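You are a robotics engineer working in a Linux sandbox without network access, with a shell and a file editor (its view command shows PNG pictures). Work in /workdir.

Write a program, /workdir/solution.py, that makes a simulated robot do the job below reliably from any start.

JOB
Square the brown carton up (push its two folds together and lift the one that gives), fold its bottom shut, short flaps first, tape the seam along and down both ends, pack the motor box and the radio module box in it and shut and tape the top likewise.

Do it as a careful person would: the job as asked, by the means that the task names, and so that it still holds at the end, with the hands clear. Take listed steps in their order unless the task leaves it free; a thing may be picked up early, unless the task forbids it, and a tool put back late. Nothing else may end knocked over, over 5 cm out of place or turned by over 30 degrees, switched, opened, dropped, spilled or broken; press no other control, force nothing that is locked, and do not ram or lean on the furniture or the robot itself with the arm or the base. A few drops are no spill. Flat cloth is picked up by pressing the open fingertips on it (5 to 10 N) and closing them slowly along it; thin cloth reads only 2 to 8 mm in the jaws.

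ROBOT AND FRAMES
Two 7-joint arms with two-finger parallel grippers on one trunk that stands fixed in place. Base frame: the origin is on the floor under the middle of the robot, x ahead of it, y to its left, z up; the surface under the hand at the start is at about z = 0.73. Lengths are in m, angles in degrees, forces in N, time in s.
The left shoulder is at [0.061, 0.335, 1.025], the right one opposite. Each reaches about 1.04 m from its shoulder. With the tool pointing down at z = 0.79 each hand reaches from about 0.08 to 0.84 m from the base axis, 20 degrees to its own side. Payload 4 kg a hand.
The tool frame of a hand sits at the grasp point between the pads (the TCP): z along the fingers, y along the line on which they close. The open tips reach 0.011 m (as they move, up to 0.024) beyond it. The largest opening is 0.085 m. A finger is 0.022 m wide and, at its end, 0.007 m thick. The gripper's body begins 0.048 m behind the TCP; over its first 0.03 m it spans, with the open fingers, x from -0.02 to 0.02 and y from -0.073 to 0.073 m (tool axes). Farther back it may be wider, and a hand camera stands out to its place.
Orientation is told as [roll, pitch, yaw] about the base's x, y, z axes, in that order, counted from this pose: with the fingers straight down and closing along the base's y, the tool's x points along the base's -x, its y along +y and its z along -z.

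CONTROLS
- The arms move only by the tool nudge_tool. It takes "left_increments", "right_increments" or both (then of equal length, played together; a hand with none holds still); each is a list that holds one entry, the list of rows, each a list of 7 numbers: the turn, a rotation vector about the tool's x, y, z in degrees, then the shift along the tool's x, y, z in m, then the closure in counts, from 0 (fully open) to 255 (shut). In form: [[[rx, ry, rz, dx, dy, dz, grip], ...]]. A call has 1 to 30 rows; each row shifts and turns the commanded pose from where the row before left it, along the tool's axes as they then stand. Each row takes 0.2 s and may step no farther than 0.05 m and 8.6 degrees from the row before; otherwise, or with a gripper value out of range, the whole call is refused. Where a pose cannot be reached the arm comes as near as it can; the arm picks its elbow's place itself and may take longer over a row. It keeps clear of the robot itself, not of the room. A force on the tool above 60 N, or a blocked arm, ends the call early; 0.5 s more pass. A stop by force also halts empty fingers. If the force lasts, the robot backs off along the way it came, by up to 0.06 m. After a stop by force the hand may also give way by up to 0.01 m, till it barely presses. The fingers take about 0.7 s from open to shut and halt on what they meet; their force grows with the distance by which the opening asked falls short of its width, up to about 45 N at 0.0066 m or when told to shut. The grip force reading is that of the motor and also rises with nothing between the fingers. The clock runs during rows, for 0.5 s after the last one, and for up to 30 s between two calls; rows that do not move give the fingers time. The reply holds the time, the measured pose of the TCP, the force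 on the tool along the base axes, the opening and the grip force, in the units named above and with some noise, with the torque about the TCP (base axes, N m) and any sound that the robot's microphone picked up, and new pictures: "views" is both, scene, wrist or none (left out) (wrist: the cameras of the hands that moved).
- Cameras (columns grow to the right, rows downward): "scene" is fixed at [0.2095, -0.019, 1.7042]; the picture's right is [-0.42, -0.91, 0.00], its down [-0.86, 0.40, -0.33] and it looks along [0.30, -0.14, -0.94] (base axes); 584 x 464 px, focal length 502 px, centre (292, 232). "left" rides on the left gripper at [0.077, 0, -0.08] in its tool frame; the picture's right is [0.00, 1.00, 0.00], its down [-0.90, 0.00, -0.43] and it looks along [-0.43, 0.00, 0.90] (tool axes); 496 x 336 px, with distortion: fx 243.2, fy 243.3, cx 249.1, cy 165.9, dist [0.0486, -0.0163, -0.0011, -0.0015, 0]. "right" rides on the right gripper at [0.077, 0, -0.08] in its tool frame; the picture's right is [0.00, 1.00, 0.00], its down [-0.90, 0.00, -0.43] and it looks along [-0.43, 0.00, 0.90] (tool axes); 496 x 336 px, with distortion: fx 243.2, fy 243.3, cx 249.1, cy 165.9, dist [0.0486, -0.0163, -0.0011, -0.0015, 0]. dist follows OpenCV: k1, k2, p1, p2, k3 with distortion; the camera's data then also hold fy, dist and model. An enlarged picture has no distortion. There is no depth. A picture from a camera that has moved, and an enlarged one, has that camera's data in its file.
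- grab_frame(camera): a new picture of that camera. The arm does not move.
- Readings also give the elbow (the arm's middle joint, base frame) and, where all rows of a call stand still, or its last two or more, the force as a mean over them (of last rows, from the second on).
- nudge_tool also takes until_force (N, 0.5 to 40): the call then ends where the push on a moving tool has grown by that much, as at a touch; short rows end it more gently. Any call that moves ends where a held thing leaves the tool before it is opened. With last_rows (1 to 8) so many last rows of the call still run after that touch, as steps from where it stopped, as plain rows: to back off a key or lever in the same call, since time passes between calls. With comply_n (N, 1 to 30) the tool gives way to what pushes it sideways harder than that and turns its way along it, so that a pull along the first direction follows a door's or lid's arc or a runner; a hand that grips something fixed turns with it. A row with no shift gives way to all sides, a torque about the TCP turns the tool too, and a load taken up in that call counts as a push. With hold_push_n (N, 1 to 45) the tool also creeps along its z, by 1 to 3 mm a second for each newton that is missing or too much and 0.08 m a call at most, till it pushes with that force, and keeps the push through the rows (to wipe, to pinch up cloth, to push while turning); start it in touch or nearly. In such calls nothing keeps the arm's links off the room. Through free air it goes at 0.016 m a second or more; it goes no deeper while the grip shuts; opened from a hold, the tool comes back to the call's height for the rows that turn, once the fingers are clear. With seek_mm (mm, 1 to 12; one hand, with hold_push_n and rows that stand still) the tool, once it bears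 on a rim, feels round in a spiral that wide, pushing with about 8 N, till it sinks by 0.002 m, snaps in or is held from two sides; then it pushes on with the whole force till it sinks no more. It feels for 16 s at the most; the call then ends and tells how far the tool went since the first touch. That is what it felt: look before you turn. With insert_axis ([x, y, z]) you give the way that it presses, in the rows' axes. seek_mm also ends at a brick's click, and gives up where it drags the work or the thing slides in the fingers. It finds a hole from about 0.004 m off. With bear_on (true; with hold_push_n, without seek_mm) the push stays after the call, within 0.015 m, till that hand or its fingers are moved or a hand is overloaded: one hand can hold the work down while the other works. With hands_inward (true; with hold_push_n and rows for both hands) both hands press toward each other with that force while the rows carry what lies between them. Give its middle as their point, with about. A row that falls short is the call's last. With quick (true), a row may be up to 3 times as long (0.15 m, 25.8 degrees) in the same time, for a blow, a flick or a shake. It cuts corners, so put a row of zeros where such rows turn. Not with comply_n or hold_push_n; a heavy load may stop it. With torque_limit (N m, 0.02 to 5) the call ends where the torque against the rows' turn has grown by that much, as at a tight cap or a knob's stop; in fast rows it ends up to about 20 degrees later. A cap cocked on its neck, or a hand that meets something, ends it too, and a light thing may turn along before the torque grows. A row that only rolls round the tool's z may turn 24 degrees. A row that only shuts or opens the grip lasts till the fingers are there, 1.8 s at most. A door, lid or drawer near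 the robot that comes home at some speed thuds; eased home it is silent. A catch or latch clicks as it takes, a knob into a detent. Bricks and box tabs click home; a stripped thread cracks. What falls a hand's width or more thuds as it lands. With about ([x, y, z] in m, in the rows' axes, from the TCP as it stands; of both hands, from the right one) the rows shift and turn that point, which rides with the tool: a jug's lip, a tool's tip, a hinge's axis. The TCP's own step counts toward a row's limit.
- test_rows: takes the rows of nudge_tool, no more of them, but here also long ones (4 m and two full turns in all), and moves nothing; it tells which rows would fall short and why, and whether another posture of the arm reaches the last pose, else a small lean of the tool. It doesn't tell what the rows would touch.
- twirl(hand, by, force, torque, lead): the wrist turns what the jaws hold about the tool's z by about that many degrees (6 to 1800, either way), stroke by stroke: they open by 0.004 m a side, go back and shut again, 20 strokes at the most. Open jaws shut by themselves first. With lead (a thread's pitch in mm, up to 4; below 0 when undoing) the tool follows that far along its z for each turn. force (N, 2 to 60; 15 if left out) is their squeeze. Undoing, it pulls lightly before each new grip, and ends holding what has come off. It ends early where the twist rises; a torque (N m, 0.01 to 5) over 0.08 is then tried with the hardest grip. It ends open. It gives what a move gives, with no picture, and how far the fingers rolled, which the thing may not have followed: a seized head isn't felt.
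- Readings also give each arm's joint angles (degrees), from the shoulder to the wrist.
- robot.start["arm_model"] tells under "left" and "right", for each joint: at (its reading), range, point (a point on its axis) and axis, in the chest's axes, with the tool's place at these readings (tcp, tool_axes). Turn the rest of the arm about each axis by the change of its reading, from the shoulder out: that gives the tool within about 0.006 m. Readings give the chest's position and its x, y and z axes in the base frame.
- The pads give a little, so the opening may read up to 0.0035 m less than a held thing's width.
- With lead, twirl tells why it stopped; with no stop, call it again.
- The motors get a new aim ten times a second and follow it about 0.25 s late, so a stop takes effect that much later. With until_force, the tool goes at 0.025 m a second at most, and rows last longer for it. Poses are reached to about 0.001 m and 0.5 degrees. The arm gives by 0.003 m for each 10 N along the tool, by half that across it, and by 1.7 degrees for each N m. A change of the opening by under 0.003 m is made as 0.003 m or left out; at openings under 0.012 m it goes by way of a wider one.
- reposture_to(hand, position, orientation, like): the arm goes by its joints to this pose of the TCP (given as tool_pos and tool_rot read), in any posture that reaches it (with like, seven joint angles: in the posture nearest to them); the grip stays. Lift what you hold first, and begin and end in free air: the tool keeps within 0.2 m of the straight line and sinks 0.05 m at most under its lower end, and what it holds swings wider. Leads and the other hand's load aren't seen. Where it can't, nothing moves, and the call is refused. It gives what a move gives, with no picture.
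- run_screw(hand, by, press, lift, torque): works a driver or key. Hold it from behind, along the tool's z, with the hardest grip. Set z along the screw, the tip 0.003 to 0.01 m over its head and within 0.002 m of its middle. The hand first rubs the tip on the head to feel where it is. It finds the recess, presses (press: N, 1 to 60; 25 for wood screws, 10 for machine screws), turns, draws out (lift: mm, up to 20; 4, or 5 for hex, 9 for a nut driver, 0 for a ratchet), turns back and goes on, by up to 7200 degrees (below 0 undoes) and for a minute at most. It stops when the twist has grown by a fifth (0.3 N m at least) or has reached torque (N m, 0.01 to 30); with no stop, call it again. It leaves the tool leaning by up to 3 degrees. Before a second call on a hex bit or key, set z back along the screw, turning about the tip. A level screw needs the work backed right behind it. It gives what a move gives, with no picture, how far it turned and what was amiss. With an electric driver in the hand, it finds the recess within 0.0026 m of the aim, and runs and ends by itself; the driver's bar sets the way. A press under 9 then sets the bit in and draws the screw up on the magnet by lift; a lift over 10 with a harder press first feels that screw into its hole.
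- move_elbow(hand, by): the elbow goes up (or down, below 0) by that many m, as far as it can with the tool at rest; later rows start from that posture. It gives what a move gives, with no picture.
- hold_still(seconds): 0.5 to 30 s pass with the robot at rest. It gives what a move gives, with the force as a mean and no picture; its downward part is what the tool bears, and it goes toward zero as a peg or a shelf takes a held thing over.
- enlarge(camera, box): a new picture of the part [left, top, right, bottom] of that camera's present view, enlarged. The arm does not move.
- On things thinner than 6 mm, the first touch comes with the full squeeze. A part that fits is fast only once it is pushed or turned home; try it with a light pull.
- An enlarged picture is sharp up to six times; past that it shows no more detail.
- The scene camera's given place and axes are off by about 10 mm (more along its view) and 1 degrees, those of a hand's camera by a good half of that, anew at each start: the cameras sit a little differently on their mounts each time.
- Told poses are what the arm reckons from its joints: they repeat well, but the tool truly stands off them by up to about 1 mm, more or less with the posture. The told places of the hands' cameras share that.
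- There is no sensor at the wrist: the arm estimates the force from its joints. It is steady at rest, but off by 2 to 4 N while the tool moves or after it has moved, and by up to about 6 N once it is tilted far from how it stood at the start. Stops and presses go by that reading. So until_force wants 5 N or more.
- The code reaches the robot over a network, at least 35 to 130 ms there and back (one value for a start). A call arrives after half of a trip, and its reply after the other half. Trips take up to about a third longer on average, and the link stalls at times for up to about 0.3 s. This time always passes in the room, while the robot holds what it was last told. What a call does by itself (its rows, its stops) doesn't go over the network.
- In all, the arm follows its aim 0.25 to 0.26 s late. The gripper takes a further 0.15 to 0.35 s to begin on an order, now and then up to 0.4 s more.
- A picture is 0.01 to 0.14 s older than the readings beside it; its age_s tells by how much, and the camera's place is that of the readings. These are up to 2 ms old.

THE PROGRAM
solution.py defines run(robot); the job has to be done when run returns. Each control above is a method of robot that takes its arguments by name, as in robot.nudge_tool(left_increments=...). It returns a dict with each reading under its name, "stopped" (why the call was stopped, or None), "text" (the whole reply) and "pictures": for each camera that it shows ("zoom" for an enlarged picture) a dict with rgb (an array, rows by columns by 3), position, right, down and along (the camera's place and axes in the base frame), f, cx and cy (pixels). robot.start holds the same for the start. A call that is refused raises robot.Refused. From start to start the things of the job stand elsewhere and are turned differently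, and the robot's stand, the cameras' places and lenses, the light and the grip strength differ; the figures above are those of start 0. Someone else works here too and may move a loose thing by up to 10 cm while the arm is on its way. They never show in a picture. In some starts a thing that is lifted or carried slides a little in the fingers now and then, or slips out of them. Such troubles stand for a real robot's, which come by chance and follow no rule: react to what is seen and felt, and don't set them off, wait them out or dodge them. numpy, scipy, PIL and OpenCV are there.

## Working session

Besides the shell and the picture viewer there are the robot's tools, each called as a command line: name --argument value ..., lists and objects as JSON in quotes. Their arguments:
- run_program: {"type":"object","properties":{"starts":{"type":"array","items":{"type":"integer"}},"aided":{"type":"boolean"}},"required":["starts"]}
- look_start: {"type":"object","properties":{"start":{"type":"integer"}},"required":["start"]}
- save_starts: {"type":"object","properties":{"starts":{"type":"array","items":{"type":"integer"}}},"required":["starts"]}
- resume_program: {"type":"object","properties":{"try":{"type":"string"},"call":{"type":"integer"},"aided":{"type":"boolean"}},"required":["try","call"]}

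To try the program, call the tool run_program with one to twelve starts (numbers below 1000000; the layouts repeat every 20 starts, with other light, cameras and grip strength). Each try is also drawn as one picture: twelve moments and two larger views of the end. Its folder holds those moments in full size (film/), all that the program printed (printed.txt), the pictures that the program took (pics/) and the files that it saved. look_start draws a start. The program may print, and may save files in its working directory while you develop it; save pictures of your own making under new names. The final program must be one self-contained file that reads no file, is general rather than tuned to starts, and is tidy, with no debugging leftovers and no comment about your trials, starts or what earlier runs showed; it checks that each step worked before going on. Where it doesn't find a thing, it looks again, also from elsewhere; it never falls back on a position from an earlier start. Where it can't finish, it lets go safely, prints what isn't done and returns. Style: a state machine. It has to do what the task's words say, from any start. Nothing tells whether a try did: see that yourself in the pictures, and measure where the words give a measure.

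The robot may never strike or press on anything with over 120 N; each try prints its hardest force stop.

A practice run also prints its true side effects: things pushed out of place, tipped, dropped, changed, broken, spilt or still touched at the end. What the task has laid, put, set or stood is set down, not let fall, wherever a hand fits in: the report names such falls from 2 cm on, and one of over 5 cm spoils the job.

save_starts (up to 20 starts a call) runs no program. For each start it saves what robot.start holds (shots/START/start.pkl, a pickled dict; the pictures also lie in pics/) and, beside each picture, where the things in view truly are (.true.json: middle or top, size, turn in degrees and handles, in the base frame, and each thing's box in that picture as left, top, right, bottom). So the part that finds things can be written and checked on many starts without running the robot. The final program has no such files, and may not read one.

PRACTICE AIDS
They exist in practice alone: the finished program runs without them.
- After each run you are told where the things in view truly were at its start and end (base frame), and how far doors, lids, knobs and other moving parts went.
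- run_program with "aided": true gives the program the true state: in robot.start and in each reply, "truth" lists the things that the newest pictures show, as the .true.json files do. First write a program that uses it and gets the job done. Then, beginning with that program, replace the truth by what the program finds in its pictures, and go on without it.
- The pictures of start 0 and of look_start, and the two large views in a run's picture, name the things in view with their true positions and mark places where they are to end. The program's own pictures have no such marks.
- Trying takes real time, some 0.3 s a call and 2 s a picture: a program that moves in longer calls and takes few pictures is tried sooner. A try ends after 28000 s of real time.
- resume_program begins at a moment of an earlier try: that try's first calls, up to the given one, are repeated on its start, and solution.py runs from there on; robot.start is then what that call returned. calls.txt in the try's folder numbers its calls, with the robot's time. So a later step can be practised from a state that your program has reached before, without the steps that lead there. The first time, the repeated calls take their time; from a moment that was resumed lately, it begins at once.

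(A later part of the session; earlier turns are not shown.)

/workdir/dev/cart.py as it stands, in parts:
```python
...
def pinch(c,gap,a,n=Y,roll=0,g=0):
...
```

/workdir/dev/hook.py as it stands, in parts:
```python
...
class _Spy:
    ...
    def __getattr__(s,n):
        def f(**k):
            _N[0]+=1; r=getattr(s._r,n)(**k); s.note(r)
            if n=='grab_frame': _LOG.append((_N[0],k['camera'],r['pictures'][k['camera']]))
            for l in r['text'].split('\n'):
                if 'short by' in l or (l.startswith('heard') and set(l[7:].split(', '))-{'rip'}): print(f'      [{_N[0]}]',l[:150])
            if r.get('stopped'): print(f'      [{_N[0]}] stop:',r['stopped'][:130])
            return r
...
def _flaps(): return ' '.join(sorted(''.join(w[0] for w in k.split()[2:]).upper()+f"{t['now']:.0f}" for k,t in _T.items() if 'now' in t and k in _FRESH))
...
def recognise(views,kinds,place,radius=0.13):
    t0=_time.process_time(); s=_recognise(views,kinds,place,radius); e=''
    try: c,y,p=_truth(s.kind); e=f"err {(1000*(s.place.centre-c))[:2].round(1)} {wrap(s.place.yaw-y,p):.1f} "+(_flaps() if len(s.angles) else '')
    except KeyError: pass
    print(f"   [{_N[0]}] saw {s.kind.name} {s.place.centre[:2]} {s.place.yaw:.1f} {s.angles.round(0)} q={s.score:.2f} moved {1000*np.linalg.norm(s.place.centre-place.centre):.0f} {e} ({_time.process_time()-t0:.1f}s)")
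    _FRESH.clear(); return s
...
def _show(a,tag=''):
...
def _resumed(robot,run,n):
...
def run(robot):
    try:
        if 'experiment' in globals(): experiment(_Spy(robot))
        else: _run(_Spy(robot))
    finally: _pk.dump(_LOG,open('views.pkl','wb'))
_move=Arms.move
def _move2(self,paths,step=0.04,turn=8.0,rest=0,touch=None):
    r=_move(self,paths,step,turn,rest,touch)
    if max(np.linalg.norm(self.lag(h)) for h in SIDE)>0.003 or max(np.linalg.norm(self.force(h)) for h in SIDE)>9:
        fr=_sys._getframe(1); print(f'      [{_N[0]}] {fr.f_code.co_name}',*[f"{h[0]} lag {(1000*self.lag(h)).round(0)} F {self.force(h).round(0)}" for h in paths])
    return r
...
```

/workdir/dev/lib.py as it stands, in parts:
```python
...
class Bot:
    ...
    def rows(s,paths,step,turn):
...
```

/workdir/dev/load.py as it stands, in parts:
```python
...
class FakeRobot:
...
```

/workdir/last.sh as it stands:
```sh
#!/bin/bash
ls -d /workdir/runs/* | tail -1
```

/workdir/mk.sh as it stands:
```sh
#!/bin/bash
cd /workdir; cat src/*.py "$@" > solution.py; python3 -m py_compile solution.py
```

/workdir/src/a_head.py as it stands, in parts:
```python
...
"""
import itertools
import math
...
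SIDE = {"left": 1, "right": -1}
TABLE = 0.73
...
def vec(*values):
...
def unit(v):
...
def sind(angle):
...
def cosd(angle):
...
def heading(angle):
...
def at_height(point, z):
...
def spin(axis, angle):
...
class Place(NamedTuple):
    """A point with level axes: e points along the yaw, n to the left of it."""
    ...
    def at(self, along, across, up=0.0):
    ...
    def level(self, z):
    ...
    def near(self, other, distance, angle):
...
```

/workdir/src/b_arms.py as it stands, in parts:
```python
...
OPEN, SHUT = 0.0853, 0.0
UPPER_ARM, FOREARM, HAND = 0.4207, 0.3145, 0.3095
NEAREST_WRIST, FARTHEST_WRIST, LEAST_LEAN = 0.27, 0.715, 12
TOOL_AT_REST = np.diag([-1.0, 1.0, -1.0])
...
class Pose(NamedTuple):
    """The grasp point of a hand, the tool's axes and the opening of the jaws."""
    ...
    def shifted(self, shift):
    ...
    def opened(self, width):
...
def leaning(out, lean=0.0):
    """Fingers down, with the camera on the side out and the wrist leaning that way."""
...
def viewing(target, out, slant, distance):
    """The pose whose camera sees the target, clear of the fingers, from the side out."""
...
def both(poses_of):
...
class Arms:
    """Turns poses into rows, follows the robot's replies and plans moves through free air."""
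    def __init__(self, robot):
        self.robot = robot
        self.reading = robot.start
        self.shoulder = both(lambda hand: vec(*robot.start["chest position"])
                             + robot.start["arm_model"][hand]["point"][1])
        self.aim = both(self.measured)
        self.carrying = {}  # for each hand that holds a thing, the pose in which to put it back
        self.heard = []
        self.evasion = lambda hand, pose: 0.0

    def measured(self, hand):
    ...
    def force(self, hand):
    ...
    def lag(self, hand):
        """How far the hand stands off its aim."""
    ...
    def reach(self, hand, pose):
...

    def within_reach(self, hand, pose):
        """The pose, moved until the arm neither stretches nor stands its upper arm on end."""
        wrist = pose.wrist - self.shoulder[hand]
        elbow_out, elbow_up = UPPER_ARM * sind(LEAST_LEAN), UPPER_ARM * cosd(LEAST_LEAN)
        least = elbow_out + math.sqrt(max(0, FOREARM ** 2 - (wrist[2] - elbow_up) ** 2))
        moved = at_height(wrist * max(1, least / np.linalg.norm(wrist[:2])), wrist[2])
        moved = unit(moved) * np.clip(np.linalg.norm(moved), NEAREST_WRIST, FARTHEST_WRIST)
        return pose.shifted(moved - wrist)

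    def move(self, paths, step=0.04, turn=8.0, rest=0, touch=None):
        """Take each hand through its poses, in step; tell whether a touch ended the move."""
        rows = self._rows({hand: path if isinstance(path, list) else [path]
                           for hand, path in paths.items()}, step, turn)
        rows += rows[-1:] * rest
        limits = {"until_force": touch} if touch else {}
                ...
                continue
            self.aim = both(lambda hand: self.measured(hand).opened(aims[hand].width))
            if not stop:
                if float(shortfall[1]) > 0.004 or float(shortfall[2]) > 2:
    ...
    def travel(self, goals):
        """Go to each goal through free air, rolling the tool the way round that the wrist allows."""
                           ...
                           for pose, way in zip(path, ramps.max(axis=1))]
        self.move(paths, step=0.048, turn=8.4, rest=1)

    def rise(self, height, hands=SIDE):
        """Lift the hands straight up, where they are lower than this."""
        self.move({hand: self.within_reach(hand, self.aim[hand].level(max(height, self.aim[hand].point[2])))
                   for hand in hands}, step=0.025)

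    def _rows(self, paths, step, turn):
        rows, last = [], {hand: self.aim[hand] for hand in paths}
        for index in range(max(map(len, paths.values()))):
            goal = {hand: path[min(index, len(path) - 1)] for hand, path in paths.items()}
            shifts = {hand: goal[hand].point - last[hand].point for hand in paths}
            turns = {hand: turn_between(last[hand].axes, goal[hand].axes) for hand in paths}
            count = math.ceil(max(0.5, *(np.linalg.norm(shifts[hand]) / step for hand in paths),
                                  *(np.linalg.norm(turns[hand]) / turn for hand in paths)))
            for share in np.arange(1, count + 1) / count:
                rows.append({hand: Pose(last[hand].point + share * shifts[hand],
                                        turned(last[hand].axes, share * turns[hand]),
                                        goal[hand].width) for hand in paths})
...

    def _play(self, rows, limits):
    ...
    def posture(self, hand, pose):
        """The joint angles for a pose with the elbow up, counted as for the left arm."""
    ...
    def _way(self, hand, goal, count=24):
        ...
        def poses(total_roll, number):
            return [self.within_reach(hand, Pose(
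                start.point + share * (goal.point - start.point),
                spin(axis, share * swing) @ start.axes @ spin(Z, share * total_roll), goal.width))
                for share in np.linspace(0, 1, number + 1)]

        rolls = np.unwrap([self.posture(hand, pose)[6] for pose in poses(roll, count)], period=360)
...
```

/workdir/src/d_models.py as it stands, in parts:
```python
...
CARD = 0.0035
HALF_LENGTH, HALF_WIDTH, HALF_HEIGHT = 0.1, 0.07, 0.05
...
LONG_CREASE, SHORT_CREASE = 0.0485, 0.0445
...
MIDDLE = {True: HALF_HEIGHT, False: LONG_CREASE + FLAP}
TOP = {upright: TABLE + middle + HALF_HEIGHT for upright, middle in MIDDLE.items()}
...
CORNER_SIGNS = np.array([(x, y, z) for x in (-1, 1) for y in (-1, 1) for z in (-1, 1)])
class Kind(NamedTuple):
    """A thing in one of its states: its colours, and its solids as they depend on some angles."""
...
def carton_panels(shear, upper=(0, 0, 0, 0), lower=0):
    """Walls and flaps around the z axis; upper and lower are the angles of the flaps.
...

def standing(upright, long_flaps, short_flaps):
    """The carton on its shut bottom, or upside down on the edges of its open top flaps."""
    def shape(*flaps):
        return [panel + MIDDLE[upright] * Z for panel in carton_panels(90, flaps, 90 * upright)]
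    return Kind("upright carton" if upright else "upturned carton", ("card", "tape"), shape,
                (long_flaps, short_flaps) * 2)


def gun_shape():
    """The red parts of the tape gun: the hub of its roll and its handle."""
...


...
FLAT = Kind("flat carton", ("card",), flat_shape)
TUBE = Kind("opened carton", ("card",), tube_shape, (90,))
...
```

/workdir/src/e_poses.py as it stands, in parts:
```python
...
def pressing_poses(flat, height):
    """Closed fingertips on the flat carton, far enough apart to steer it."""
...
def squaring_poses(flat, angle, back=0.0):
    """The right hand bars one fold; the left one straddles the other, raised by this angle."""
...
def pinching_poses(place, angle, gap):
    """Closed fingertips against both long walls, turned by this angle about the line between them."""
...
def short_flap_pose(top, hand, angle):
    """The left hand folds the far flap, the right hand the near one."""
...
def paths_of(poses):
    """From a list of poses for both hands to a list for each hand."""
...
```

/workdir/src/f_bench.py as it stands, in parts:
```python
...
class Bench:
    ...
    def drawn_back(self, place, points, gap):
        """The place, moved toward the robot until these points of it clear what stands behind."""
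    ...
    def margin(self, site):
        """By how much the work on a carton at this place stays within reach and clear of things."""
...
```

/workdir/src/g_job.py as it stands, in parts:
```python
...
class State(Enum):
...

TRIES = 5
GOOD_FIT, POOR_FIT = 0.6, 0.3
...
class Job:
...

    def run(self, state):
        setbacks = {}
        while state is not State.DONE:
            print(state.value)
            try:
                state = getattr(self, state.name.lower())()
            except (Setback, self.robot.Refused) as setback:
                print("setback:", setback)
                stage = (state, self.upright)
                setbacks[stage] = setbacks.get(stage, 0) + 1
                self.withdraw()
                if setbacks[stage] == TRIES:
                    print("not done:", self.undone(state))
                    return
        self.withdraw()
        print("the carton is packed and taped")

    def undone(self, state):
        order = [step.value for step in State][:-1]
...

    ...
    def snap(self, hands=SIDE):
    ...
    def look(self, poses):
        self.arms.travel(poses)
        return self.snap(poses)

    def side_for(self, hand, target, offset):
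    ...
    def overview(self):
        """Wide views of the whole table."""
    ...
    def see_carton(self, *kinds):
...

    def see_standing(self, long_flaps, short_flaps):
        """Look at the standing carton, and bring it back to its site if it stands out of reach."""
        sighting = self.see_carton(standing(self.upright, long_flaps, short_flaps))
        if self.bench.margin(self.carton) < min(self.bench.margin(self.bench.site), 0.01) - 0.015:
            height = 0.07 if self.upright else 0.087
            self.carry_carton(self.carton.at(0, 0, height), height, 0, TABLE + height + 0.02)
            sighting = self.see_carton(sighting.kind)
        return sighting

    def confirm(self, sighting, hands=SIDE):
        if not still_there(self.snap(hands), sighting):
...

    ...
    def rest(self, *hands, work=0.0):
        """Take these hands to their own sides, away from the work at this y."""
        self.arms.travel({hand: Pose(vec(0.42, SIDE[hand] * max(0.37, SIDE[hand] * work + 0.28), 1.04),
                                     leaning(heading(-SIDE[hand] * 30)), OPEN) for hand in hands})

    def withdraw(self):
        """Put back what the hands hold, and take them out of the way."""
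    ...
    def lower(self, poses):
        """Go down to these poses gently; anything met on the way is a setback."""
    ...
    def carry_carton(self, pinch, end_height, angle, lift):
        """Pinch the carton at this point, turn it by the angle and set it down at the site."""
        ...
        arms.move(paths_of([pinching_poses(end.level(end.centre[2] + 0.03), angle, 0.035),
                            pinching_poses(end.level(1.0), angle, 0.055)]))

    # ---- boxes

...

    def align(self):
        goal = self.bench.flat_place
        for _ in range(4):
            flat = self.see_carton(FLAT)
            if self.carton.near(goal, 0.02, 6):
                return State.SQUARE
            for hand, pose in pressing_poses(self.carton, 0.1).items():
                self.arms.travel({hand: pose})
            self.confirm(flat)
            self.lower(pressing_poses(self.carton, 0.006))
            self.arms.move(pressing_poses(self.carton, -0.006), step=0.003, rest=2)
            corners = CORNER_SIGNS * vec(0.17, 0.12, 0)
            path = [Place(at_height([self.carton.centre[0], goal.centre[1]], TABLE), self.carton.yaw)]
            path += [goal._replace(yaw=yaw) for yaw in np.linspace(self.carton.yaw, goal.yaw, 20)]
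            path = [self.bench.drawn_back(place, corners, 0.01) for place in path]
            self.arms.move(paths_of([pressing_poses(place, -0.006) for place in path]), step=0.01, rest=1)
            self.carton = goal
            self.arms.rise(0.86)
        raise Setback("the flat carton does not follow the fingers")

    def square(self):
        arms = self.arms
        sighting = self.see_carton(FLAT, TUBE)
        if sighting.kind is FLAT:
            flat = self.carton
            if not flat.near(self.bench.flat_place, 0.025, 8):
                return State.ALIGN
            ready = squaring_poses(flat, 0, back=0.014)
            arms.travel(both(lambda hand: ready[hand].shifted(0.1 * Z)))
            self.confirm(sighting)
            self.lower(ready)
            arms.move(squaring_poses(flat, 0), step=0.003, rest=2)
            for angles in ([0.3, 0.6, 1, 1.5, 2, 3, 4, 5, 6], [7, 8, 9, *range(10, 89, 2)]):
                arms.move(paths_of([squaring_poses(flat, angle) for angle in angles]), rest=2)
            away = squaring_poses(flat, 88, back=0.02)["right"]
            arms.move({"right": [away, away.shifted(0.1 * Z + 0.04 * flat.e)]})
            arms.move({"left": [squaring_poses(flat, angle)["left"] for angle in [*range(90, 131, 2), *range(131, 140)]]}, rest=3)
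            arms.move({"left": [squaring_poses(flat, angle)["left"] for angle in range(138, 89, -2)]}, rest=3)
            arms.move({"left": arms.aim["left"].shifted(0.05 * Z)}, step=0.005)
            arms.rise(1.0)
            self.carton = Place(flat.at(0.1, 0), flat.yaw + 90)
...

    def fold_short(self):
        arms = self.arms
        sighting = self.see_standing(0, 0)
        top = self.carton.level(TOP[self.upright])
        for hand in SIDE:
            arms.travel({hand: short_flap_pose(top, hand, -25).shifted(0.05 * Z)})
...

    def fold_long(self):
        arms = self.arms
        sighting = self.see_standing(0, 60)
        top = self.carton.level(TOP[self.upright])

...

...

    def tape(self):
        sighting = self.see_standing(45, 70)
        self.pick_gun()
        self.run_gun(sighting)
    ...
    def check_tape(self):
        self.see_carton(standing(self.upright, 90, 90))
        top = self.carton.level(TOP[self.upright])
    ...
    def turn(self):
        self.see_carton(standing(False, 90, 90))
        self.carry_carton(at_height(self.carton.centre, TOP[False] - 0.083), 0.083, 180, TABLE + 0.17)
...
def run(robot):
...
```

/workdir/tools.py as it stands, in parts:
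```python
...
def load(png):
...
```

View /workdir/runs/050_start0/film.png

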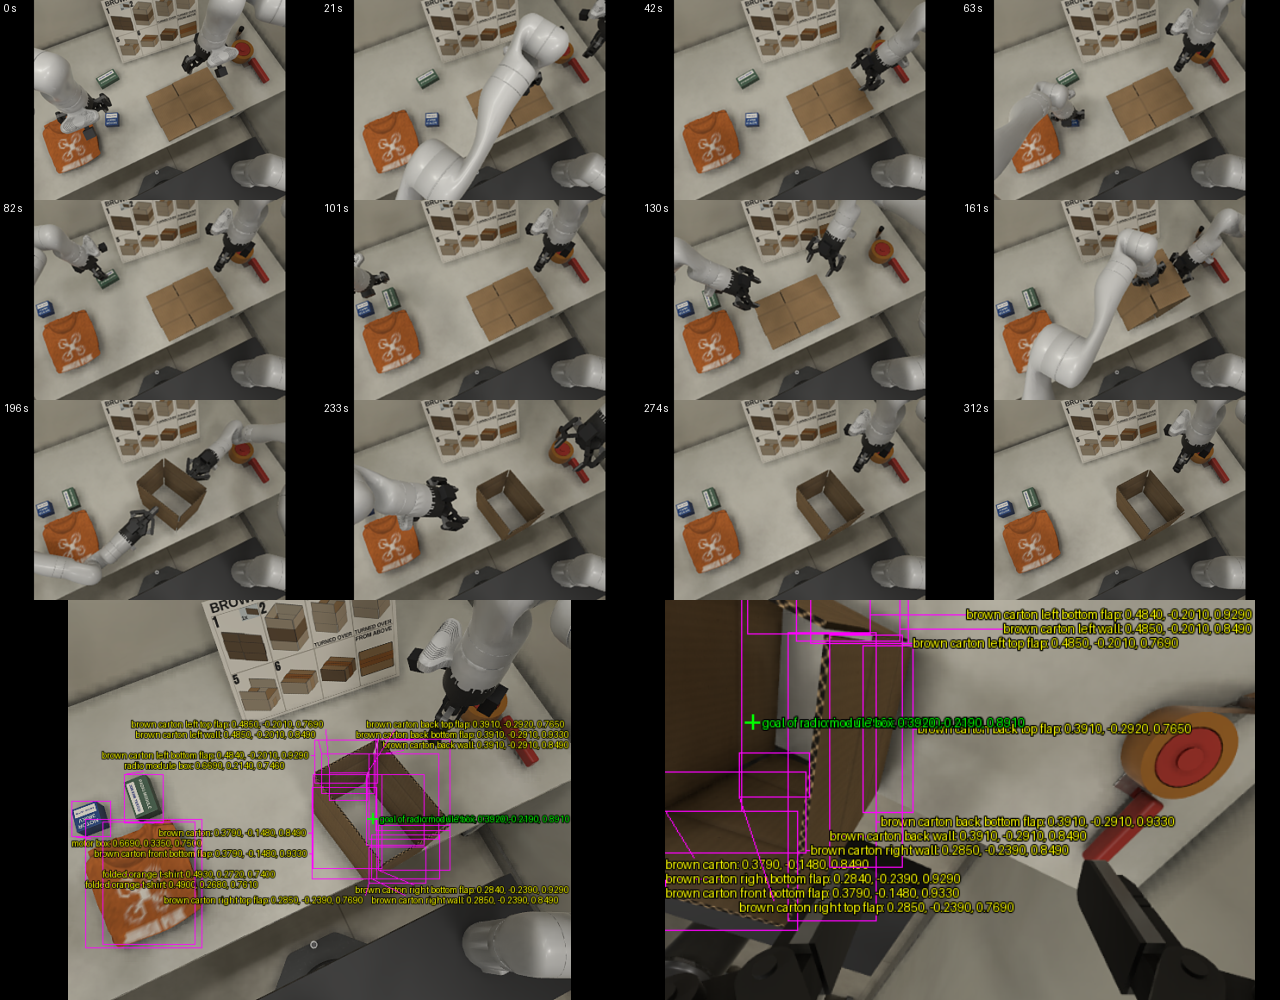

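```bash
cd /workdir; python3 - <<'E'
exec(open('dev/load.py').read())
r=FakeRobot(0); m=r.start['arm_model']; print(m['left']['range'],m['right']['range'])
a=Arms(r)
top=Place(vec(0.45,-0.18,TOP[False]),20)
p=short_flap_pose(top,'right',-25).shifted(0.05*Z); print(p.point,a.within_reach('right',p).point)
for h in SIDE:
  for z,ang in((0.83,0),(0.93,0),(0.93,45),(0.93,90),(0.88,90),(1.0,90),(0.9,180),(0.81,180),(1.0,180)):
    p=pinching_poses(Place(vec(0.45,-0.18,z),20),ang,0)[h]; a.within_reach=lambda h,p:p; print(h,z,ang,a.posture(h,p).round(0),a.reach(h,p).round(3))
E
grep -n "reposture" dev/*.py | head
```

```text
[[-175.0, 175.0], [-126.0, 126.0], [-175.0, 175.0], [2.0, 145.0], [-175.0, 175.0], [-117.0, 117.0], [-175.0, 175.0]] [[-175.0, 175.0], [-126.0, 126.0], [-175.0, 175.0], [2.0, 145.0], [-175.0, 175.0], [-117.0, 117.0], [-175.0, 175.0]]
[ 0.3201 -0.2366  1.005 ] [ 0.4467 -0.2551  1.005 ]
left 0.83 0 [  20.   54.  -15.  133. -146.   63.  105.] 0.309
left 0.93 0 [  16.   36.  -21.  134. -143.   49.   92.] 0.306
left 0.93 45 [   8.   49.  -18.  127. -117.   64.   45.] 0.342
left 0.93 90 [  16.   62.  -15.  135. -135.   92.   20.] 0.299
left 0.88 90 [  16.   70.  -14.  131. -133.   95.   24.] 0.318
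left 1.0 90 [  15.   48.  -17.  138. -138.   85.   12.] 0.284
left 0.9 180 [  18.   41.  -18.  134. -144.   54.  -83.] 0.303
left 0.81 180 [  20.   58.  -15.  132. -146.   66.  -73.] 0.313
left 1.0 180 [   9.   24.  -29.  131. -135.   37. -101.] 0.323
right 0.83 0 [ 29.  64.  15.  80.  34.  86. -56.] 0.565
right 0.93 0 [ 30.  53.  17.  81.  36.  93. -49.] 0.564
right 0.93 45 [ 25.  66.  15.  64.  36. 111.  -4.] 0.625
right 0.93 90 [ 30.  69.  14.  75.  46. 108.  35.] 0.587
right 0.88 90 [ 30.  75.  13.  72.  44. 106.  32.] 0.598
right 1.0 90 [ 31.  61.  15.  77.  49. 110.  40.] 0.58
right 0.9 180 [ 30.  56.  16.  81.  35.  91. 129.] 0.562
right 0.81 180 [ 29.  66.  14.  80.  34.  85. 123.] 0.568
right 1.0 180 [ 31.  47.  18.  79.  37.  99. 137.] 0.573
dev/lib.py:104:        r=s.call('reposture_to',hand=h,position=[float(x) for x in p],orientation=[float(x) for x in to_rpy(R)],**kw)
```

```bash
cd /workdir; python3 - <<'E'
def sub(f,a,b):
    s=open(f).read(); assert s.count(a)==1,(f,a,s.count(a)); open(f,'w').write(s.replace(a,b))
def between(f,a,b,new):
    s=open(f).read(); i=s.index(a); j=s.index(b,i) if b else len(s); open(f,'w').write(s[:i]+new+s[j:])
f='src/b_arms.py'
between(f,'    def within_reach','    def move(','''    def within_reach(self, hand, pose):
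        """The pose, moved until the arm neither stretches nor folds to its end."""
        wrist = pose.wrist - self.shoulder[hand]
        return pose.shifted(unit(wrist) * np.clip(np.linalg.norm(wrist), NEAREST_WRIST, FARTHEST_WRIST) - wrist)

    def at_ease(self, hand, pose, share=1.0):
        """The pose, moved outward until the upper arm does not stand on end, or by a share of that."""
        wrist = pose.wrist - self.shoulder[hand]
        elbow_out, elbow_up = UPPER_ARM * sind(LEAST_LEAN), UPPER_ARM * cosd(LEAST_LEAN)
        least = elbow_out + math.sqrt(max(0, FOREARM ** 2 - (wrist[2] - elbow_up) ** 2))
        outward = at_height(wrist, 0) * max(0, least / np.linalg.norm(wrist[:2]) - 1)
        return self.within_reach(hand, pose.shifted(share * outward))

''')
sub(f,'''        self.heard = []
''','''        self.astray = False  # whether a stop may have left the robot with other aims than these
        self.heard = []
''')
sub(f,'''            self.aim = both(lambda hand: self.measured(hand).opened(aims[hand].width))
''','''            self._aim_as_measured()
            self.astray = True
''')
sub(f,'''        self.move(paths, step=0.048, turn=8.4, rest=1)
''','''        self.move(paths, step=0.048, turn=8.4, rest=1)
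        if self.astray and all(np.linalg.norm(self.force(hand)) < 7 for hand in SIDE):
            self._aim_as_measured()
            self.astray = False
            self.move({hand: path[-1] for hand, path in paths.items()})

    def tangled(self, hand):
        """Whether the arm has wound itself far from the posture that the moves are planned for."""
        joints = vec(*self.reading[hand + "_joint angles"])
        return joints[1] < -10 or joints[5] < 0 or np.abs(joints[[0, 2]]).max() > 120

    def untangle(self, hand):
        pose = self.aim[hand]
        self.reading = self.robot.reposture_to(
            hand=hand, position=pose.point.tolist(),
            orientation=Rotation.from_matrix(pose.axes @ TOOL_AT_REST).as_euler("xyz", degrees=True).tolist(),
            like=(self.posture(hand, pose) * np.resize([SIDE[hand], 1], 7)).tolist())
''')
sub(f,'''    def _rows(self''','''    def _aim_as_measured(self):
        self.aim = both(lambda hand: self.measured(hand).opened(self.aim[hand].width))

    def _rows(self''')
sub(f,'''            return [self.within_reach(hand, Pose(
                start.point + share * (goal.point - start.point),
                spin(axis, share * swing) @ start.axes @ spin(Z, share * total_roll), goal.width))
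                for share in np.linspace(0, 1, number + 1)]
''','''            return [self.at_ease(hand, Pose(
                start.point + share * (goal.point - start.point),
                spin(axis, share * swing) @ start.axes @ spin(Z, share * total_roll), goal.width),
                min(1, 5 * share, 5 - 5 * share)) for share in np.linspace(0, 1, number + 1)]
''')
f='src/d_models.py'
between(f,'def standing(','def gun_shape','''def standing(upright, long_flaps, short_flaps):
    """The carton on its shut bottom or upside down, with each upper flap at any of its angles."""
    def shape(*flaps):
        return [panel + MIDDLE[upright] * Z for panel in carton_panels(90, flaps, 90 * upright)]
    return [Kind("upright carton" if upright else "upturned carton", ("card", "tape"), shape, flaps)
            for flaps in itertools.product(long_flaps, short_flaps, repeat=2)]


''')
f='src/g_job.py'
between(f,'    def run(self, state):','    def undone','''    def run(self, state):
        visits = collections.Counter()
        while state is not State.DONE:
            visits[state, self.upright] += 1
            if visits[state, self.upright] > TRIES:
                break
            print(state.value)
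            try:
                state = getattr(self, state.name.lower())()
            except (Setback, self.robot.Refused) as setback:
                print("setback:", setback)
                self.withdraw()
        self.withdraw()
        print("the carton is packed and taped" if state is State.DONE else "not done: " + self.undone(state))

''')
sub('src/a_head.py','import itertools','import collections\nimport itertools')
sub(f,'TRIES = 5','TRIES = 6')
sub(f,'''        self.arms.travel(poses)
        return self.snap(poses)
''','''        self.rest(*filter(self.arms.tangled, poses))
        self.arms.travel({hand: self.arms.at_ease(hand, pose) for hand, pose in poses.items()})
        return self.snap(poses)
''')
sub(f,'''        self.arms.travel({hand: Pose(vec(0.42, SIDE[hand] * max(0.37, SIDE[hand] * work + 0.28), 1.04),
                                     leaning(heading(-SIDE[hand] * 30)), OPEN) for hand in hands})
''','''        if hands:
            self.arms.travel({hand: Pose(vec(0.45, SIDE[hand] * max(0.37, SIDE[hand] * work + 0.28), 1.06),
                                         leaning(heading(-SIDE[hand] * 30)), OPEN) for hand in hands})
        for hand in filter(self.arms.tangled, hands):
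            self.arms.untangle(hand)
''')
between(f,'    def see_standing','    def confirm','''    def see_standing(self, long_flaps, short_flaps):
        """Look at the standing carton, and bring it back to its site if it stands out of reach."""
        sighting = self.see_carton(*standing(self.upright, long_flaps, short_flaps))
        if self.bench.margin(self.carton) < min(self.bench.margin(self.bench.site), 0.01) - 0.015:
            height = 0.07 if self.upright else 0.087
            self.carry_carton(self.carton.at(0, 0, height), height, 0, TABLE + height + 0.02)
            sighting = self.see_carton(sighting.kind)
        return sighting

''')
sub(f,'''                            pinching_poses(end.level(1.0), angle, 0.055)]))
''','''                            pinching_poses(end.level(1.0), angle, 0.055)]))
        self.rest(*SIDE, work=end.centre[1])
''')
between(f,'    def align(self):','    def fold_short','''    def align(self):
        flat, goal = self.see_carton(FLAT), self.bench.flat_place
        if self.carton.near(goal, 0.02, 6):
            return State.SQUARE
        for hand, pose in pressing_poses(self.carton, 0.1).items():
            self.arms.travel({hand: pose})
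        self.confirm(flat)
        self.lower(pressing_poses(self.carton, 0.006))
        self.arms.move(pressing_poses(self.carton, -0.006), step=0.003, rest=2)
        corners = CORNER_SIGNS * vec(0.17, 0.12, 0)
        path = [Place(vec(self.carton.centre[0], goal.centre[1], TABLE), self.carton.yaw)]
        path += [goal._replace(yaw=yaw) for yaw in np.linspace(self.carton.yaw, goal.yaw, 20)]
        path = [self.bench.drawn_back(place, corners, 0.01) for place in path]
        self.arms.move(paths_of([pressing_poses(place, -0.006) for place in path]), step=0.01, rest=1)
        self.carton = goal
        self.arms.rise(0.86)
        return State.SQUARE

    def square(self):
        """Push the folds together, lift the left one, and bend it over so far that it springs back square."""
        arms = self.arms
        sighting = self.see_carton(FLAT, TUBE)
        shear, flat = 0, self.carton
        if sighting.kind is TUBE:
            shear = min(round(sighting.angles[0]), 88)
            flat = Place(self.carton.at(0, HALF_LENGTH * (1 - cosd(shear))), self.carton.yaw - 90)
        elif not flat.near(self.bench.flat_place, 0.025, 8):
            return State.ALIGN

        def lifting(angles):
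            return [squaring_poses(flat, angle)["left"] for angle in angles]

        ready = squaring_poses(flat, shear, back=0.014)
        arms.rise(ready["left"].point[2] + 0.1)
        arms.travel(both(lambda hand: ready[hand].shifted(0.1 * Z)))
        self.confirm(sighting)
        self.lower(both(lambda hand: ready[hand].shifted(0.008 * Z * (shear > 0))))
        arms.move(squaring_poses(flat, shear), step=0.003, rest=2)
        if not shear:
            arms.move(paths_of([squaring_poses(flat, angle) for angle in (0.3, 0.6, 1, 1.5, 2, 3, 4, 5, 6)]), rest=2)
        arms.move(paths_of([squaring_poses(flat, angle) for angle in np.linspace(max(shear, 7), 88, 44 - shear // 2 + 1)]), rest=2)
        away = squaring_poses(flat, 88, back=0.02)["right"]
        arms.move({"right": [away, away.shifted(0.1 * Z + 0.05 * flat.e), away.shifted(0.15 * Z + 0.2 * flat.e)]})
        arms.move({"left": lifting([*range(90, 131, 2), *range(131, 140)])}, rest=3)
        arms.move({"left": lifting(range(138, 89, -2))}, rest=3)
        arms.move({"left": arms.aim["left"].shifted(0.05 * Z)}, step=0.005)
        arms.rise(1.0)
        self.carton = Place(flat.at(HALF_LENGTH, 0), flat.yaw + 90)
        return State.STAND

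    def stand(self):
        sighting = self.see_carton(TUBE, FLAT, *standing(False, [0], [0]))
        if sighting.kind is FLAT or sighting.angles[0] < 85 and sighting.kind is TUBE:
            return State.SQUARE
        if sighting.kind is TUBE:
            offset = LONG_CREASE - 0.015
            self.carry_carton(self.carton.at(-offset, 0, HALF_LENGTH + CARD), MIDDLE[False] + offset, 90, TABLE + 0.2)
        return State.FOLD_SHORT

''')
sub(f,'''        sighting = self.see_standing(0, 0)
        top = self.carton.level(TOP[self.upright])
''','''        sighting = self.see_standing([0], [0, 60])
        top = self.carton.level(TOP[self.upright])
''')
sub(f,'''        sighting = self.see_standing(0, 60)
''','''        sighting = self.see_standing([0, 45], [60, 0])
        if sighting.angles[1::2].min() < 30:
            return State.FOLD_SHORT
''')
sub(f,'''        sighting = self.see_standing(45, 70)
''','''        sighting = self.see_standing([45, 0], [70])
        if sighting.angles[::2].min() < 25:
            return State.FOLD_LONG
''')
sub(f,"self.see_carton(standing(self.upright, 90, 90))","self.see_carton(*standing(self.upright, [90], [90]))")
sub(f,"self.see_carton(standing(False, 90, 90))","self.see_carton(*standing(False, [90], [90]))")
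sub(f,"sighting = self.see_standing(0, 0)","sighting = self.see_standing([0], [0])")
s=open('dev/hook.py').read()
s=s.replace("    if max(np.linalg.norm(self.lag(h)) for h in SIDE)>0.003 or max(np.linalg.norm(self.force(h)) for h in SIDE)>9:","    if max(np.linalg.norm(self.lag(h)) for h in paths)>0.003 or max(np.linalg.norm(self.force(h)) for h in paths)>9:")
s=s.replace("            if n=='grab_frame'","            if n=='reposture_to': print(f'      [{_N[0]}] reposture',k['hand'],[int(q) for q in r[k['hand']+'_joint angles']])\n            if n=='grab_frame'")
s=s.replace("(_flaps() if len(s.angles) else '')","(_flaps() if len(s.angles) and (s.score<0.8 or _VERBOSE) else '')").replace("_T={};","_VERBOSE=True; _T={};")
open('dev/hook.py','w').write(s)
E
cat > dev/x.py <<'E'
def experiment(robot):
    job,st=_resumed(robot,'050_start0',66); job.run(st)
E
./mk.sh dev/hook.py dev/x.py; ls runs/050_start0
```

```text
calls.txt
film
film.png
job_0.pkl
job_108.pkl
job_122.pkl
job_136.pkl
job_150.pkl
job_164.pkl
job_24.pkl
job_51.pkl
job_66.pkl
job_81.pkl
job_87.pkl
job_98.pkl
pics
printed.txt
solution.py
views.pkl
```

resume_program --try "050_start0" --call 66 --aided true

```text
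start 0: the program ran to its end; ended at 385 s after 114 calls; force stops 0; side effects: none; picture: runs/051_start0/film.png
truly, at the start (base frame, m): brown carton middle [0.425, -0.204, 0.732], turned -88.0 degrees; motor box middle [0.496, 0.079, 0.75], turned 68.0 degrees; brown carton inside top [0.383, -0.205, 0.803], turned -88.0 degrees; radio module box middle [0.693, 0.027, 0.746], turned 99.0 degrees; brown carton back wall middle [0.429, -0.344, 0.741], turned to 178.0 degrees (shut 90.0, open 0.0); brown carton back top flap middle [0.513, -0.342, 0.741], turned to 0.0 degrees (shut 90.0, open 0.0); brown carton front top flap middle [0.509, -0.202, 0.732], turned to 0.0 degrees (shut 90.0, open 0.0); brown carton back bottom flap middle [0.345, -0.346, 0.741], turned to 0.0 degrees (shut 90.0, open 0.0); brown carton left wall middle [0.424, -0.174, 0.738], turned to 2.0 degrees (shut 90.0, open 0.0); brown carton left top flap middle [0.504, -0.172, 0.738], turned to 0.0 degrees (shut 90.0, open 0.0); folded orange t-shirt middle [0.49, 0.268, 0.761], turned -89.0 degrees; brown carton front bottom flap middle [0.341, -0.206, 0.732], turned to 0.0 degrees (shut 90.0, open 0.0); brown carton left bottom flap middle [0.345, -0.176, 0.738], turned to 0.0 degrees (shut 90.0, open 0.0); carton leaflet middle [0.827, -0.284, 0.863], turned -94.0 degrees; red tape gun middle [0.511, -0.629, 0.759], turned 0.0 degrees
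truly, at the end (base frame, m): brown carton middle [0.464, -0.103, 0.849], turned -161.0 degrees; motor box middle [0.669, 0.335, 0.75], turned 88.0 degrees; brown carton inside top [0.487, -0.171, 0.891], turned -161.0 degrees; radio module box middle [0.669, 0.214, 0.746], turned 180.0 degrees; brown carton back bottom flap middle [0.508, -0.239, 0.933], turned to 0.0 degrees (shut 90.0, open 0.0); brown carton right bottom flap middle [0.421, -0.194, 0.907], turned to 67.4 degrees (shut 90.0, open 0.0); brown carton back wall middle [0.508, -0.239, 0.849], turned to 91.1 degrees (shut 90.0, open 0.0); brown carton right wall middle [0.389, -0.204, 0.849], turned to 88.9 degrees (shut 90.0, open 0.0); brown carton left bottom flap middle [0.55, -0.148, 0.906], turned to 69.5 degrees (shut 90.0, open 0.0); brown carton front bottom flap middle [0.463, -0.102, 0.933], turned to -0.7 degrees (shut 90.0, open 0.0); folded orange t-shirt middle [0.49, 0.268, 0.761], turned -89.0 degrees; brown carton back top flap middle [0.508, -0.239, 0.765], turned to 0.5 degrees (shut 90.0, open 0.0); folded orange t-shirt middle [0.493, 0.272, 0.74], turned -91.0 degrees; brown carton left wall middle [0.582, -0.138, 0.849], turned to 88.9 degrees (shut 90.0, open 0.0); brown carton right top flap middle [0.389, -0.204, 0.769], turned to 0.2 degrees (shut 90.0, open 0.0); brown carton left top flap middle [0.582, -0.138, 0.769], turned to 0.0 degrees (shut 90.0, open 0.0)
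truly, parts that move: brown carton back wall turns from 90 (shut) to 0 (open) degrees: 178 at the start, 45 to 178 on the way, 91.1 at the end; brown carton back top flap turns from 90 (shut) to 0 (open) degrees: 0 at the start, 0 to 1 on the way, 0.5 at the end; brown carton front top flap turns from 90 (shut) to 0 (open) degrees: 0 at the start, 0 to 1.2 on the way, 1.2 at the end; brown carton back bottom flap turns from 90 (shut) to 0 (open) degrees: 0 at the start, 0 to 0 on the way, 0 at the end; brown carton left wall turns from 90 (shut) to 0 (open) degrees: 2 at the start, 2 to 135 on the way, 88.9 at the end; brown carton left top flap turns from 90 (shut) to 0 (open) degrees: 0 at the start, 0 to 0 on the way, 0 at the end; brown carton front bottom flap turns from 90 (shut) to 0 (open) degrees: 0 at the start, -0.7 to 0.1 on the way, -0.7 at the end; brown carton left bottom flap turns from 90 (shut) to 0 (open) degrees: 0 at the start, 0 to 119.8 on the way, 69.5 at the end
4, 67, -7, 1, -11, 108, -58]) (array([ 0.392, -0.208,  1.024]), [21, -1, 13, 114, -16, 55, -162])
setback: an arm could not follow its path
fold the short flaps
   [139] t=298 [-12, 12, -8, 90, 1, 78, 34] [-6, 11, 0, 90, 0, 77, 36]
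   [142] saw upturned carton [ 0.487 -0.171] 18.5 [ 0. 60.  0. 60.] q=0.92 moved 1 err [-0.2 -0.2] -0.5 BBF0 BTF1 BW90 FBF-1 FTF1 LBF65 LTF0 LW90 RBF65 RTF0 RW90 (0.8s)
      [146] confirm upturned carton 284/287
      [149] left hand out of reach, approached as far as the arm can: row 2 (row 2: joint 4 at its end (1 is at the shoulder); short by 0.025 m and 0.0 degrees)
      at [('fold_short', 1307), ('_move2', 1512), ('move', 227)] (array([ 0.573, -0.137,  1.   ]), [34, 67, -2, 2, -16, 108, -58]) (array([ 0.39 , -0.208,  1.024]), [28, -1, 20, 115, -15, 55, -163])
setback: an arm could not follow its path
fold the short flaps
   [152] t=326 [-8, 11, -2, 90, 0, 77, 35] [-1, 11, 5, 90, -1, 77, 37]
   [155] saw upturned carton [ 0.486 -0.172] 18.4 [ 1. 60. -1. 60.] q=0.93 moved 1 err [-0.  -0.9] -0.6 BBF0 BTF1 BW90 FBF-1 FTF1 LBF67 LTF0 LW90 RBF66 RTF0 RW90 (0.9s)
      [159] confirm upturned carton 275/278
      [162] left hand out of reach, approached as far as the arm can: row 2 (row 2: joint 4 at its end (1 is at the shoulder); short by 0.025 m and 0.0 degrees)
      at [('fold_short', 1307), ('_move2', 1512), ('move', 227)] (array([ 0.574, -0.136,  1.   ]), [34, 67, 0, 2, -19, 108, -57]) (array([ 0.391, -0.209,  1.024]), [35, -1, 27, 115, -15, 54, -163])
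setback: an arm could not follow its path
fold the short flaps
   [165] t=354 [-4, 11, 1, 91, 0, 77, 36] [3, 11, 11, 90, -2, 77, 38]
   [168] saw upturned carton [ 0.486 -0.172] 18.1 [ 1. 60. -1. 60.] q=0.93 moved 0 err [-0.3 -0.6] -0.9 BBF0 BTF1 BW91 FBF-1 FTF1 LBF68 LTF0 LW89 RBF67 RTF0 RW89 (0.8s)
      [172] confirm upturned carton 275/277
      [175] left hand out of reach, approached as far as the arm can: row 2 (row 2: joint 4 at its end (1 is at the shoulder); short by 0.024 m and 0.0 degrees)
      at [('fold_short', 1307), ('_move2', 1512), ('move', 227)] (array([ 0.572, -0.137,  1.   ]), [34, 66, 7, 3, -25, 108, -57]) (array([ 0.39 , -0.209,  1.024]), [47, -2, 38, 115, -14, 54, -165])
setback: an arm could not follow its path
not done: fold the short flaps, fold the long flaps, tape the seam, check the tape, turn the carton upright, pack the boxes, fold the short flaps at the top, fold the long flaps at the top, tape the seam at the top, check the tape at the top
```

```bash
cd /workdir; cut -c1-230 $(./last.sh)/printed.txt | head -42
```

```text
square the carton up
   [66] t=128 [15, 39, -3, 74, -32, 72, -71] [-18, 38, -19, 79, -18, 78, -58]
   [69] saw flat carton [ 0.46  -0.117] -89.1 [] q=0.98 moved 0 err [-0.6  0.1] -0.1  (0.4s)
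      [73] confirm flat carton 304/305
      [76] square l lag [ 2. 25. -3.] F [-1. 39.  0.] r lag [ -1. -23.  -1.] F [  0. -38.  -0.]
      [78] square l lag [ 0. -1.  6.] F [-0.  3.  8.] r lag [ 0.  0. -0.] F [-0. -3. -1.]
      [81] square l lag [-0. -4. 10.] F [0. 0. 8.]
      [82] stop: stopped in row 5 (left hand): the held thing left the tool; the commanded pose is now the measured one
stand the carton bottom up
   [85] t=176 [39, 36, -6, 67, -10, 62, -42] [-52, 34, -24, 76, -6, 84, -57]
   [89] saw opened carton [ 0.461 -0.199] 1.3 [86.] q=0.92 moved 18 err [-0.6 -0.2] 0.3 BBF0 BTF0 BW94 FBF0 FTF0 LBF0 LTF0 LW86 RBF0 RTF0 RW86 (0.5s)
      [93] carry_carton l lag [ 1.  3. -0.] F [-0.  9.  0.] r lag [ 2. -5. -1.] F [-0. -8.  1.]
      [94] stop: stopped in row 23 (left hand): the arm was blocked (upper arm on something outside); the commanded pose is now the measured one
      at [('stand', 1295), ('carry_carton', 1149), ('_move2', 1512)] (array([ 0.428, -0.087,  0.934]), [-25, 123, -99, 127, -36, -32, -11]) (array([ 0.478, -0.276,  0.929]), [-41, 74, -37, 73, -28, 99, -34])
setback: an arm was stopped: stopped in row 23 (left hand): the arm was blocked (upper arm on something outside); the commanded pose is now the measured one
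stand the carton bottom up
   [97] t=204 [-46, 19, -55, 89, 15, 79, 19] [-47, 19, -56, 89, 16, 80, 18]
   [100] saw upturned carton [ 0.481 -0.174] 17.5 [3. 1. 5. 5.] q=0.72 moved 32 err [-5.1 -2.1] 0.5 BBF0 BTF-0 BW94 FBF0 FTF0 LBF0 LTF0 LW86 RBF-0 RTF0 RW86 (2.9s)
fold the short flaps
   [100] t=208 [11, 44, -35, 53, -8, 80, -100] [-32, 39, -33, 64, -8, 97, -63]
   [103] saw upturned carton [ 0.481 -0.174] 17.6 [2. 1. 4. 4.] q=0.75 moved 0 err [-5.1 -1.6] 0.6 BBF0 BTF-0 BW94 FBF0 FTF0 LBF0 LTF0 LW86 RBF-0 RTF0 RW86 (4.1s)
      [107] confirm upturned carton 293/298
      [108] fold_short l lag [-2. -2.  1.] F [-1.  0.  2.] r lag [3. 1. 2.] F [1. 2. 6.]
      [110] left hand out of reach, approached as far as the arm can: row 2 (row 2: joint 4 at its end (1 is at the shoulder); short by 0.022 m and 0.0 degrees)
      at [('fold_short', 1307), ('_move2', 1512), ('move', 227)] (array([ 0.569, -0.14 ,  1.003]), [34, 68, -30, 1, 10, 108, -57]) (array([ 0.384, -0.209,  1.023]), [7, -1, 0, 116, -16, 54, -163])
setback: an arm could not follow its path
fold the short flaps
   [113] t=241 [-33, 14, -35, 89, 8, 78, 27] [-17, 12, -14, 90, 3, 77, 32]
   [116] saw upturned carton [ 0.488 -0.17 ] 18.9 [-0. 60. -0. 60.] q=0.92 moved 8 err [1.  0.2] 0.9 BBF0 BTF0 BW89 FBF0 FTF1 LBF58 LTF0 LW91 RBF62 RTF0 RW91 (0.9s)
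      [120] confirm upturned carton 285/289
      [121] fold_short l lag [-3. -1.  1.] F [-2.  0.  3.] r lag [2. 0. 1.] F [2. 1. 4.]
      [123] left hand out of reach, approached as far as the arm can: row 2 (row 2: joint 4 at its end (1 is at the shoulder); short by 0.02 m and 0.0 degrees)
      at [('fold_short', 1307), ('_move2', 1512), ('move', 227)] (array([ 0.574, -0.134,  1.004]), [33, 67, -20, 1, 0, 108, -58]) (array([ 0.393, -0.209,  1.024]), [15, 0, 7, 114, -16, 55, -162])
setback: an arm could not follow its path
fold the short flaps
   [126] t=269 [-17, 12, -14, 90, 3, 78, 32] [-10, 11, -6, 90, 1, 77, 34]
   [129] saw upturned carton [ 0.488 -0.171] 18.7 [-0. 60. -1. 60.] q=0.95 moved 1 err [ 0.1 -0. ] -0.3 BBF0 BTF0 BW90 FBF-1 FTF1 LBF62 LTF0 LW90 RBF64 RTF0 RW90 (0.8s)
      [133] confirm upturned carton 283/286
      [136] left hand out of reach, approached as far as the arm can: row 2 (row 2: joint 4 at its end (1 is at the shoulder); short by 0.025 m and 0.0 degrees)
      at [('fold_short', 1307), ('_move2', 1512), ('move', 227)] (array([ 0.574, -0.136,  1.002]), [34, 67, -7, 1, -11, 108, -58]) (array([ 0.392, -0.208,  1.024]), [21, -1, 13, 114, -16, 55, -162])
setback: an arm could not follow its path
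fold the short flaps
```

```bash
cd /workdir; for f in $(grep -l "half" runs/0[0-4]*/printed.txt | tail -3); do echo $f; grep -A2 -E "pinch|half|turned|\] down" $f | grep -v "^--" | sed -E 's/err.*q \[/q [/' | cut -c1-150; done; grep -h -i "elbow" runs/0[0-4]*/printed.txt | head -5
```

```text
runs/041_start0/printed.txt
[4] pinch t=292.8 stop=None
    l [0.4677, 0.0401, 0.8253] [66.1, 0.1, -162.6] q [-9, 57, -16, 128, -113, 54, 100]
    r [0.5261, -0.1433, 0.8277] [-66.0, 0.2, -163.3] q [-32, 74, -46, 81, -17, 63, 32]
[5] half t=297.1 stop=None
    l [0.4643, 0.0362, 0.8993] [144.0, -89.6, 143.7] q [-25, 72, -32, 127, -102, 61, 21]
    r [0.5248, -0.1488, 0.8994] [-58.9, -89.8, 165.8] q [-27, 75, -31, 75, -44, 87, -41]
[6] turned t=300.7 stop=None
    l [0.4607, 0.03, 0.8529] [-66.0, 0.0, 18.1] q [-33, 73, -58, 130, -149, 21, -34]
    r [0.5219, -0.1527, 0.8532] [65.7, 0.0, 17.7] q [-14, 61, -7, 82, -49, 81, -125]
[8] down t=303.6 stop=None
    l [0.4608, 0.03, 0.8233] [-66.0, -0.2, 18.1] q [-32, 77, -55, 129, -146, 23, -32]
    r [0.5224, -0.1525, 0.8241] [65.6, -0.1, 17.7] q [-13, 64, -7, 81, -49, 80, -123]
['stopped', 'text', 'time_s', 'left_tool_pos', 'left_tool_rot', 'left_ft_force', 'left_mean force', 'left_moment', 'left_grip_width', 'left_grasp_force', 'left_joint angles', 'left_elbow', 'right_tool_pos', 'right_tool_rot', 'right_ft_force', 'right_mean force', 'right_moment', 'right_grip_width', 'right_grasp_force', 'right_joint angles', 'right_elbow', "right joints allow a turn about the tool's z of", 'chest position', 'chest axes', 'truth', 'pictures', 'arm_model']
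```

```bash
cd /workdir; cat >> dev/hook.py <<'E'
_ROWS=[]; _play=Arms._play
def _play2(self,rows,limits):
    before={h:(tuple(self.aim[h]),self.reading[h+'_joint angles']) for h in SIDE}; _play(self,rows,limits)
    _ROWS.append((_N[0],before,[{h:tuple(p) for h,p in r.items()} for r in rows],{h:self.reading[h+'_joint angles'] for h in SIDE},self.reading['stopped']))
    for h in rows[0]:
        q=self.reading[h+'_joint angles']
        if self.reading[h+'_elbow'][2]<0.98 or abs(q[5])>112 or max(abs(q[i]) for i in(0,2,4,6))>168: print(f'      [{_N[0]}] joints',h,[int(x) for x in q],'elbow',self.reading[h+'_elbow'])
Arms._play=_play2
E
sed -i "s/finally: _pk.dump(_LOG,open('views.pkl','wb'))/finally: _pk.dump(_LOG,open('views.pkl','wb')); _pk.dump(_ROWS,open('rows.pkl','wb'))/" dev/hook.py
cat > dev/x.py <<'E'
def experiment(robot):
    job,st=_resumed(robot,'051_start0',85); arms=job.arms
    job.look(both(lambda hand: viewing(job.carton.at(0, 0, 0.1), heading(SIDE[hand] * 65), 45, 0.35)))
    start=Place(vec(0.461-0.0335,-0.199,0.8335),1.3); end=job.bench.site.level(0.883); pinch=start.centre; lift=0.93; angle=90
    def q(tag): print(tag,*[[int(x) for x in arms.reading[h+'_joint angles']]+[arms.reading[h+'_elbow'][2]] for h in SIDE])
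    for hand, pose in pinching_poses(start.level(pinch[2] + 0.16), 0, 0.05).items():
        arms.travel({hand: pose})
    q('over')
    arms.move(paths_of([pinching_poses(start, 0, 0.03), pinching_poses(start, 0, 0.012)]), step=0.025); q('down')
    arms.move(pinching_poses(start, 0, -0.006), step=0.003, rest=2)
    arms.move(pinching_poses(start.level(lift), 0, -0.006),step=0.015); q('lift')
    for i,share in enumerate(np.linspace(0, 1, 7)[1:]):
        place = Place(at_height(pinch + share * (end.centre - pinch), lift), start.yaw + share * (end.yaw - start.yaw))
        arms.move(pinching_poses(place, share * angle, -0.006),step=0.015,turn=7); q(share)
        if i in(3,5):
            t=arms.reading['time_s']; arms.reading=robot.move_elbow(hand='left',by=0.3); q('elbow'); print(arms.reading['text'][:300],arms.reading['time_s']-t); _show(arms)
    arms.move(pinching_poses(end, angle, -0.006), step=0.005, rest=2); q('set')
    arms.move(pinching_poses(end, angle, 0.01), step=0.003)
    arms.move(paths_of([pinching_poses(end.level(end.centre[2] + 0.03), angle, 0.035), pinching_poses(end.level(1.0), angle, 0.055)])); q('up')
    job.rest(*SIDE, work=end.centre[1]); q('rest')
    job.carton=job.bench.site; job.see_standing([0],[0]); q('see')
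    job.overview(); q('ov')
E
./mk.sh dev/hook.py dev/x.py; python3 -c "
import pickle;m=pickle.load(open('shots/0/start.pkl','rb'))['arm_model'];print(m['left']);print(m['right'])"
```

```text
{'at': [8.41, 22.8, -32.29, 81.93, 12.14, 78.76, 138.98], 'range': [[-175.0, 175.0], [-126.0, 126.0], [-175.0, 175.0], [2.0, 145.0], [-175.0, 175.0], [-117.0, 117.0], [-175.0, 175.0]], 'point': [[0.06, 0.33, -0.1284], [0.0608, 0.3353, 0.0], [0.1424, 0.3297, 0.1939], [0.2191, 0.3129, 0.3892], [0.3694, 0.1738, 0.3499], [0.4477, 0.1054, 0.3292], [0.4475, 0.1052, 0.1618]], 'axis': [[0.0, 0.0, -1.0], [0.1463, 0.9892, 0.0], [0.3834, -0.0567, 0.9219], [0.6108, 0.7642, -0.207], [0.7397, -0.6441, -0.1949], [0.6565, 0.7543, -0.0007], [-0.0005, -0.0005, -1.0]], 'slides': [False, False, False, False, False, False, False], 'tcp': [0.4474, 0.1052, 0.0197], 'tool_axes': [[-1.0, 0.0003, 0.0005], [0.0003, 1.0, -0.0005], [-0.0005, -0.0005, -1.0]]}
{'at': [-43.43, 38.26, -85.74, 91.64, 38.27, 86.03, 135.75], 'range': [[-175.0, 175.0], [-126.0, 126.0], [-175.0, 175.0], [2.0, 145.0], [-175.0, 175.0], [-117.0, 117.0], [-175.0, 175.0]], 'point': [[0.06, -0.33, -0.1284], [0.0563, -0.3339, 0.0], [0.1465, -0.4281, 0.1652], [0.2378, -0.5139, 0.3343], [0.3835, -0.365, 0.324], [0.4591, -0.2912, 0.3167], [0.4591, -0.291, 0.1493]], 'axis': [[0.0, 0.0, 1.0], [0.6875, 0.7262, 0.0], [-0.4497, 0.4257, -0.7852], [-0.5176, 0.5923, 0.6175], [-0.7147, -0.696, 0.0685], [-0.6977, 0.7164, -0.0005], [-0.0009, -0.0002, 1.0]], 'slides': [False, False, False, False, False, False, False], 'tcp': [0.4592, -0.291, 0.0072], 'tool_axes': [[-1.0, 0.0002, -0.0009], [0.0002, 1.0, 0.0002], [0.0009, 0.0002, -1.0]]}
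```

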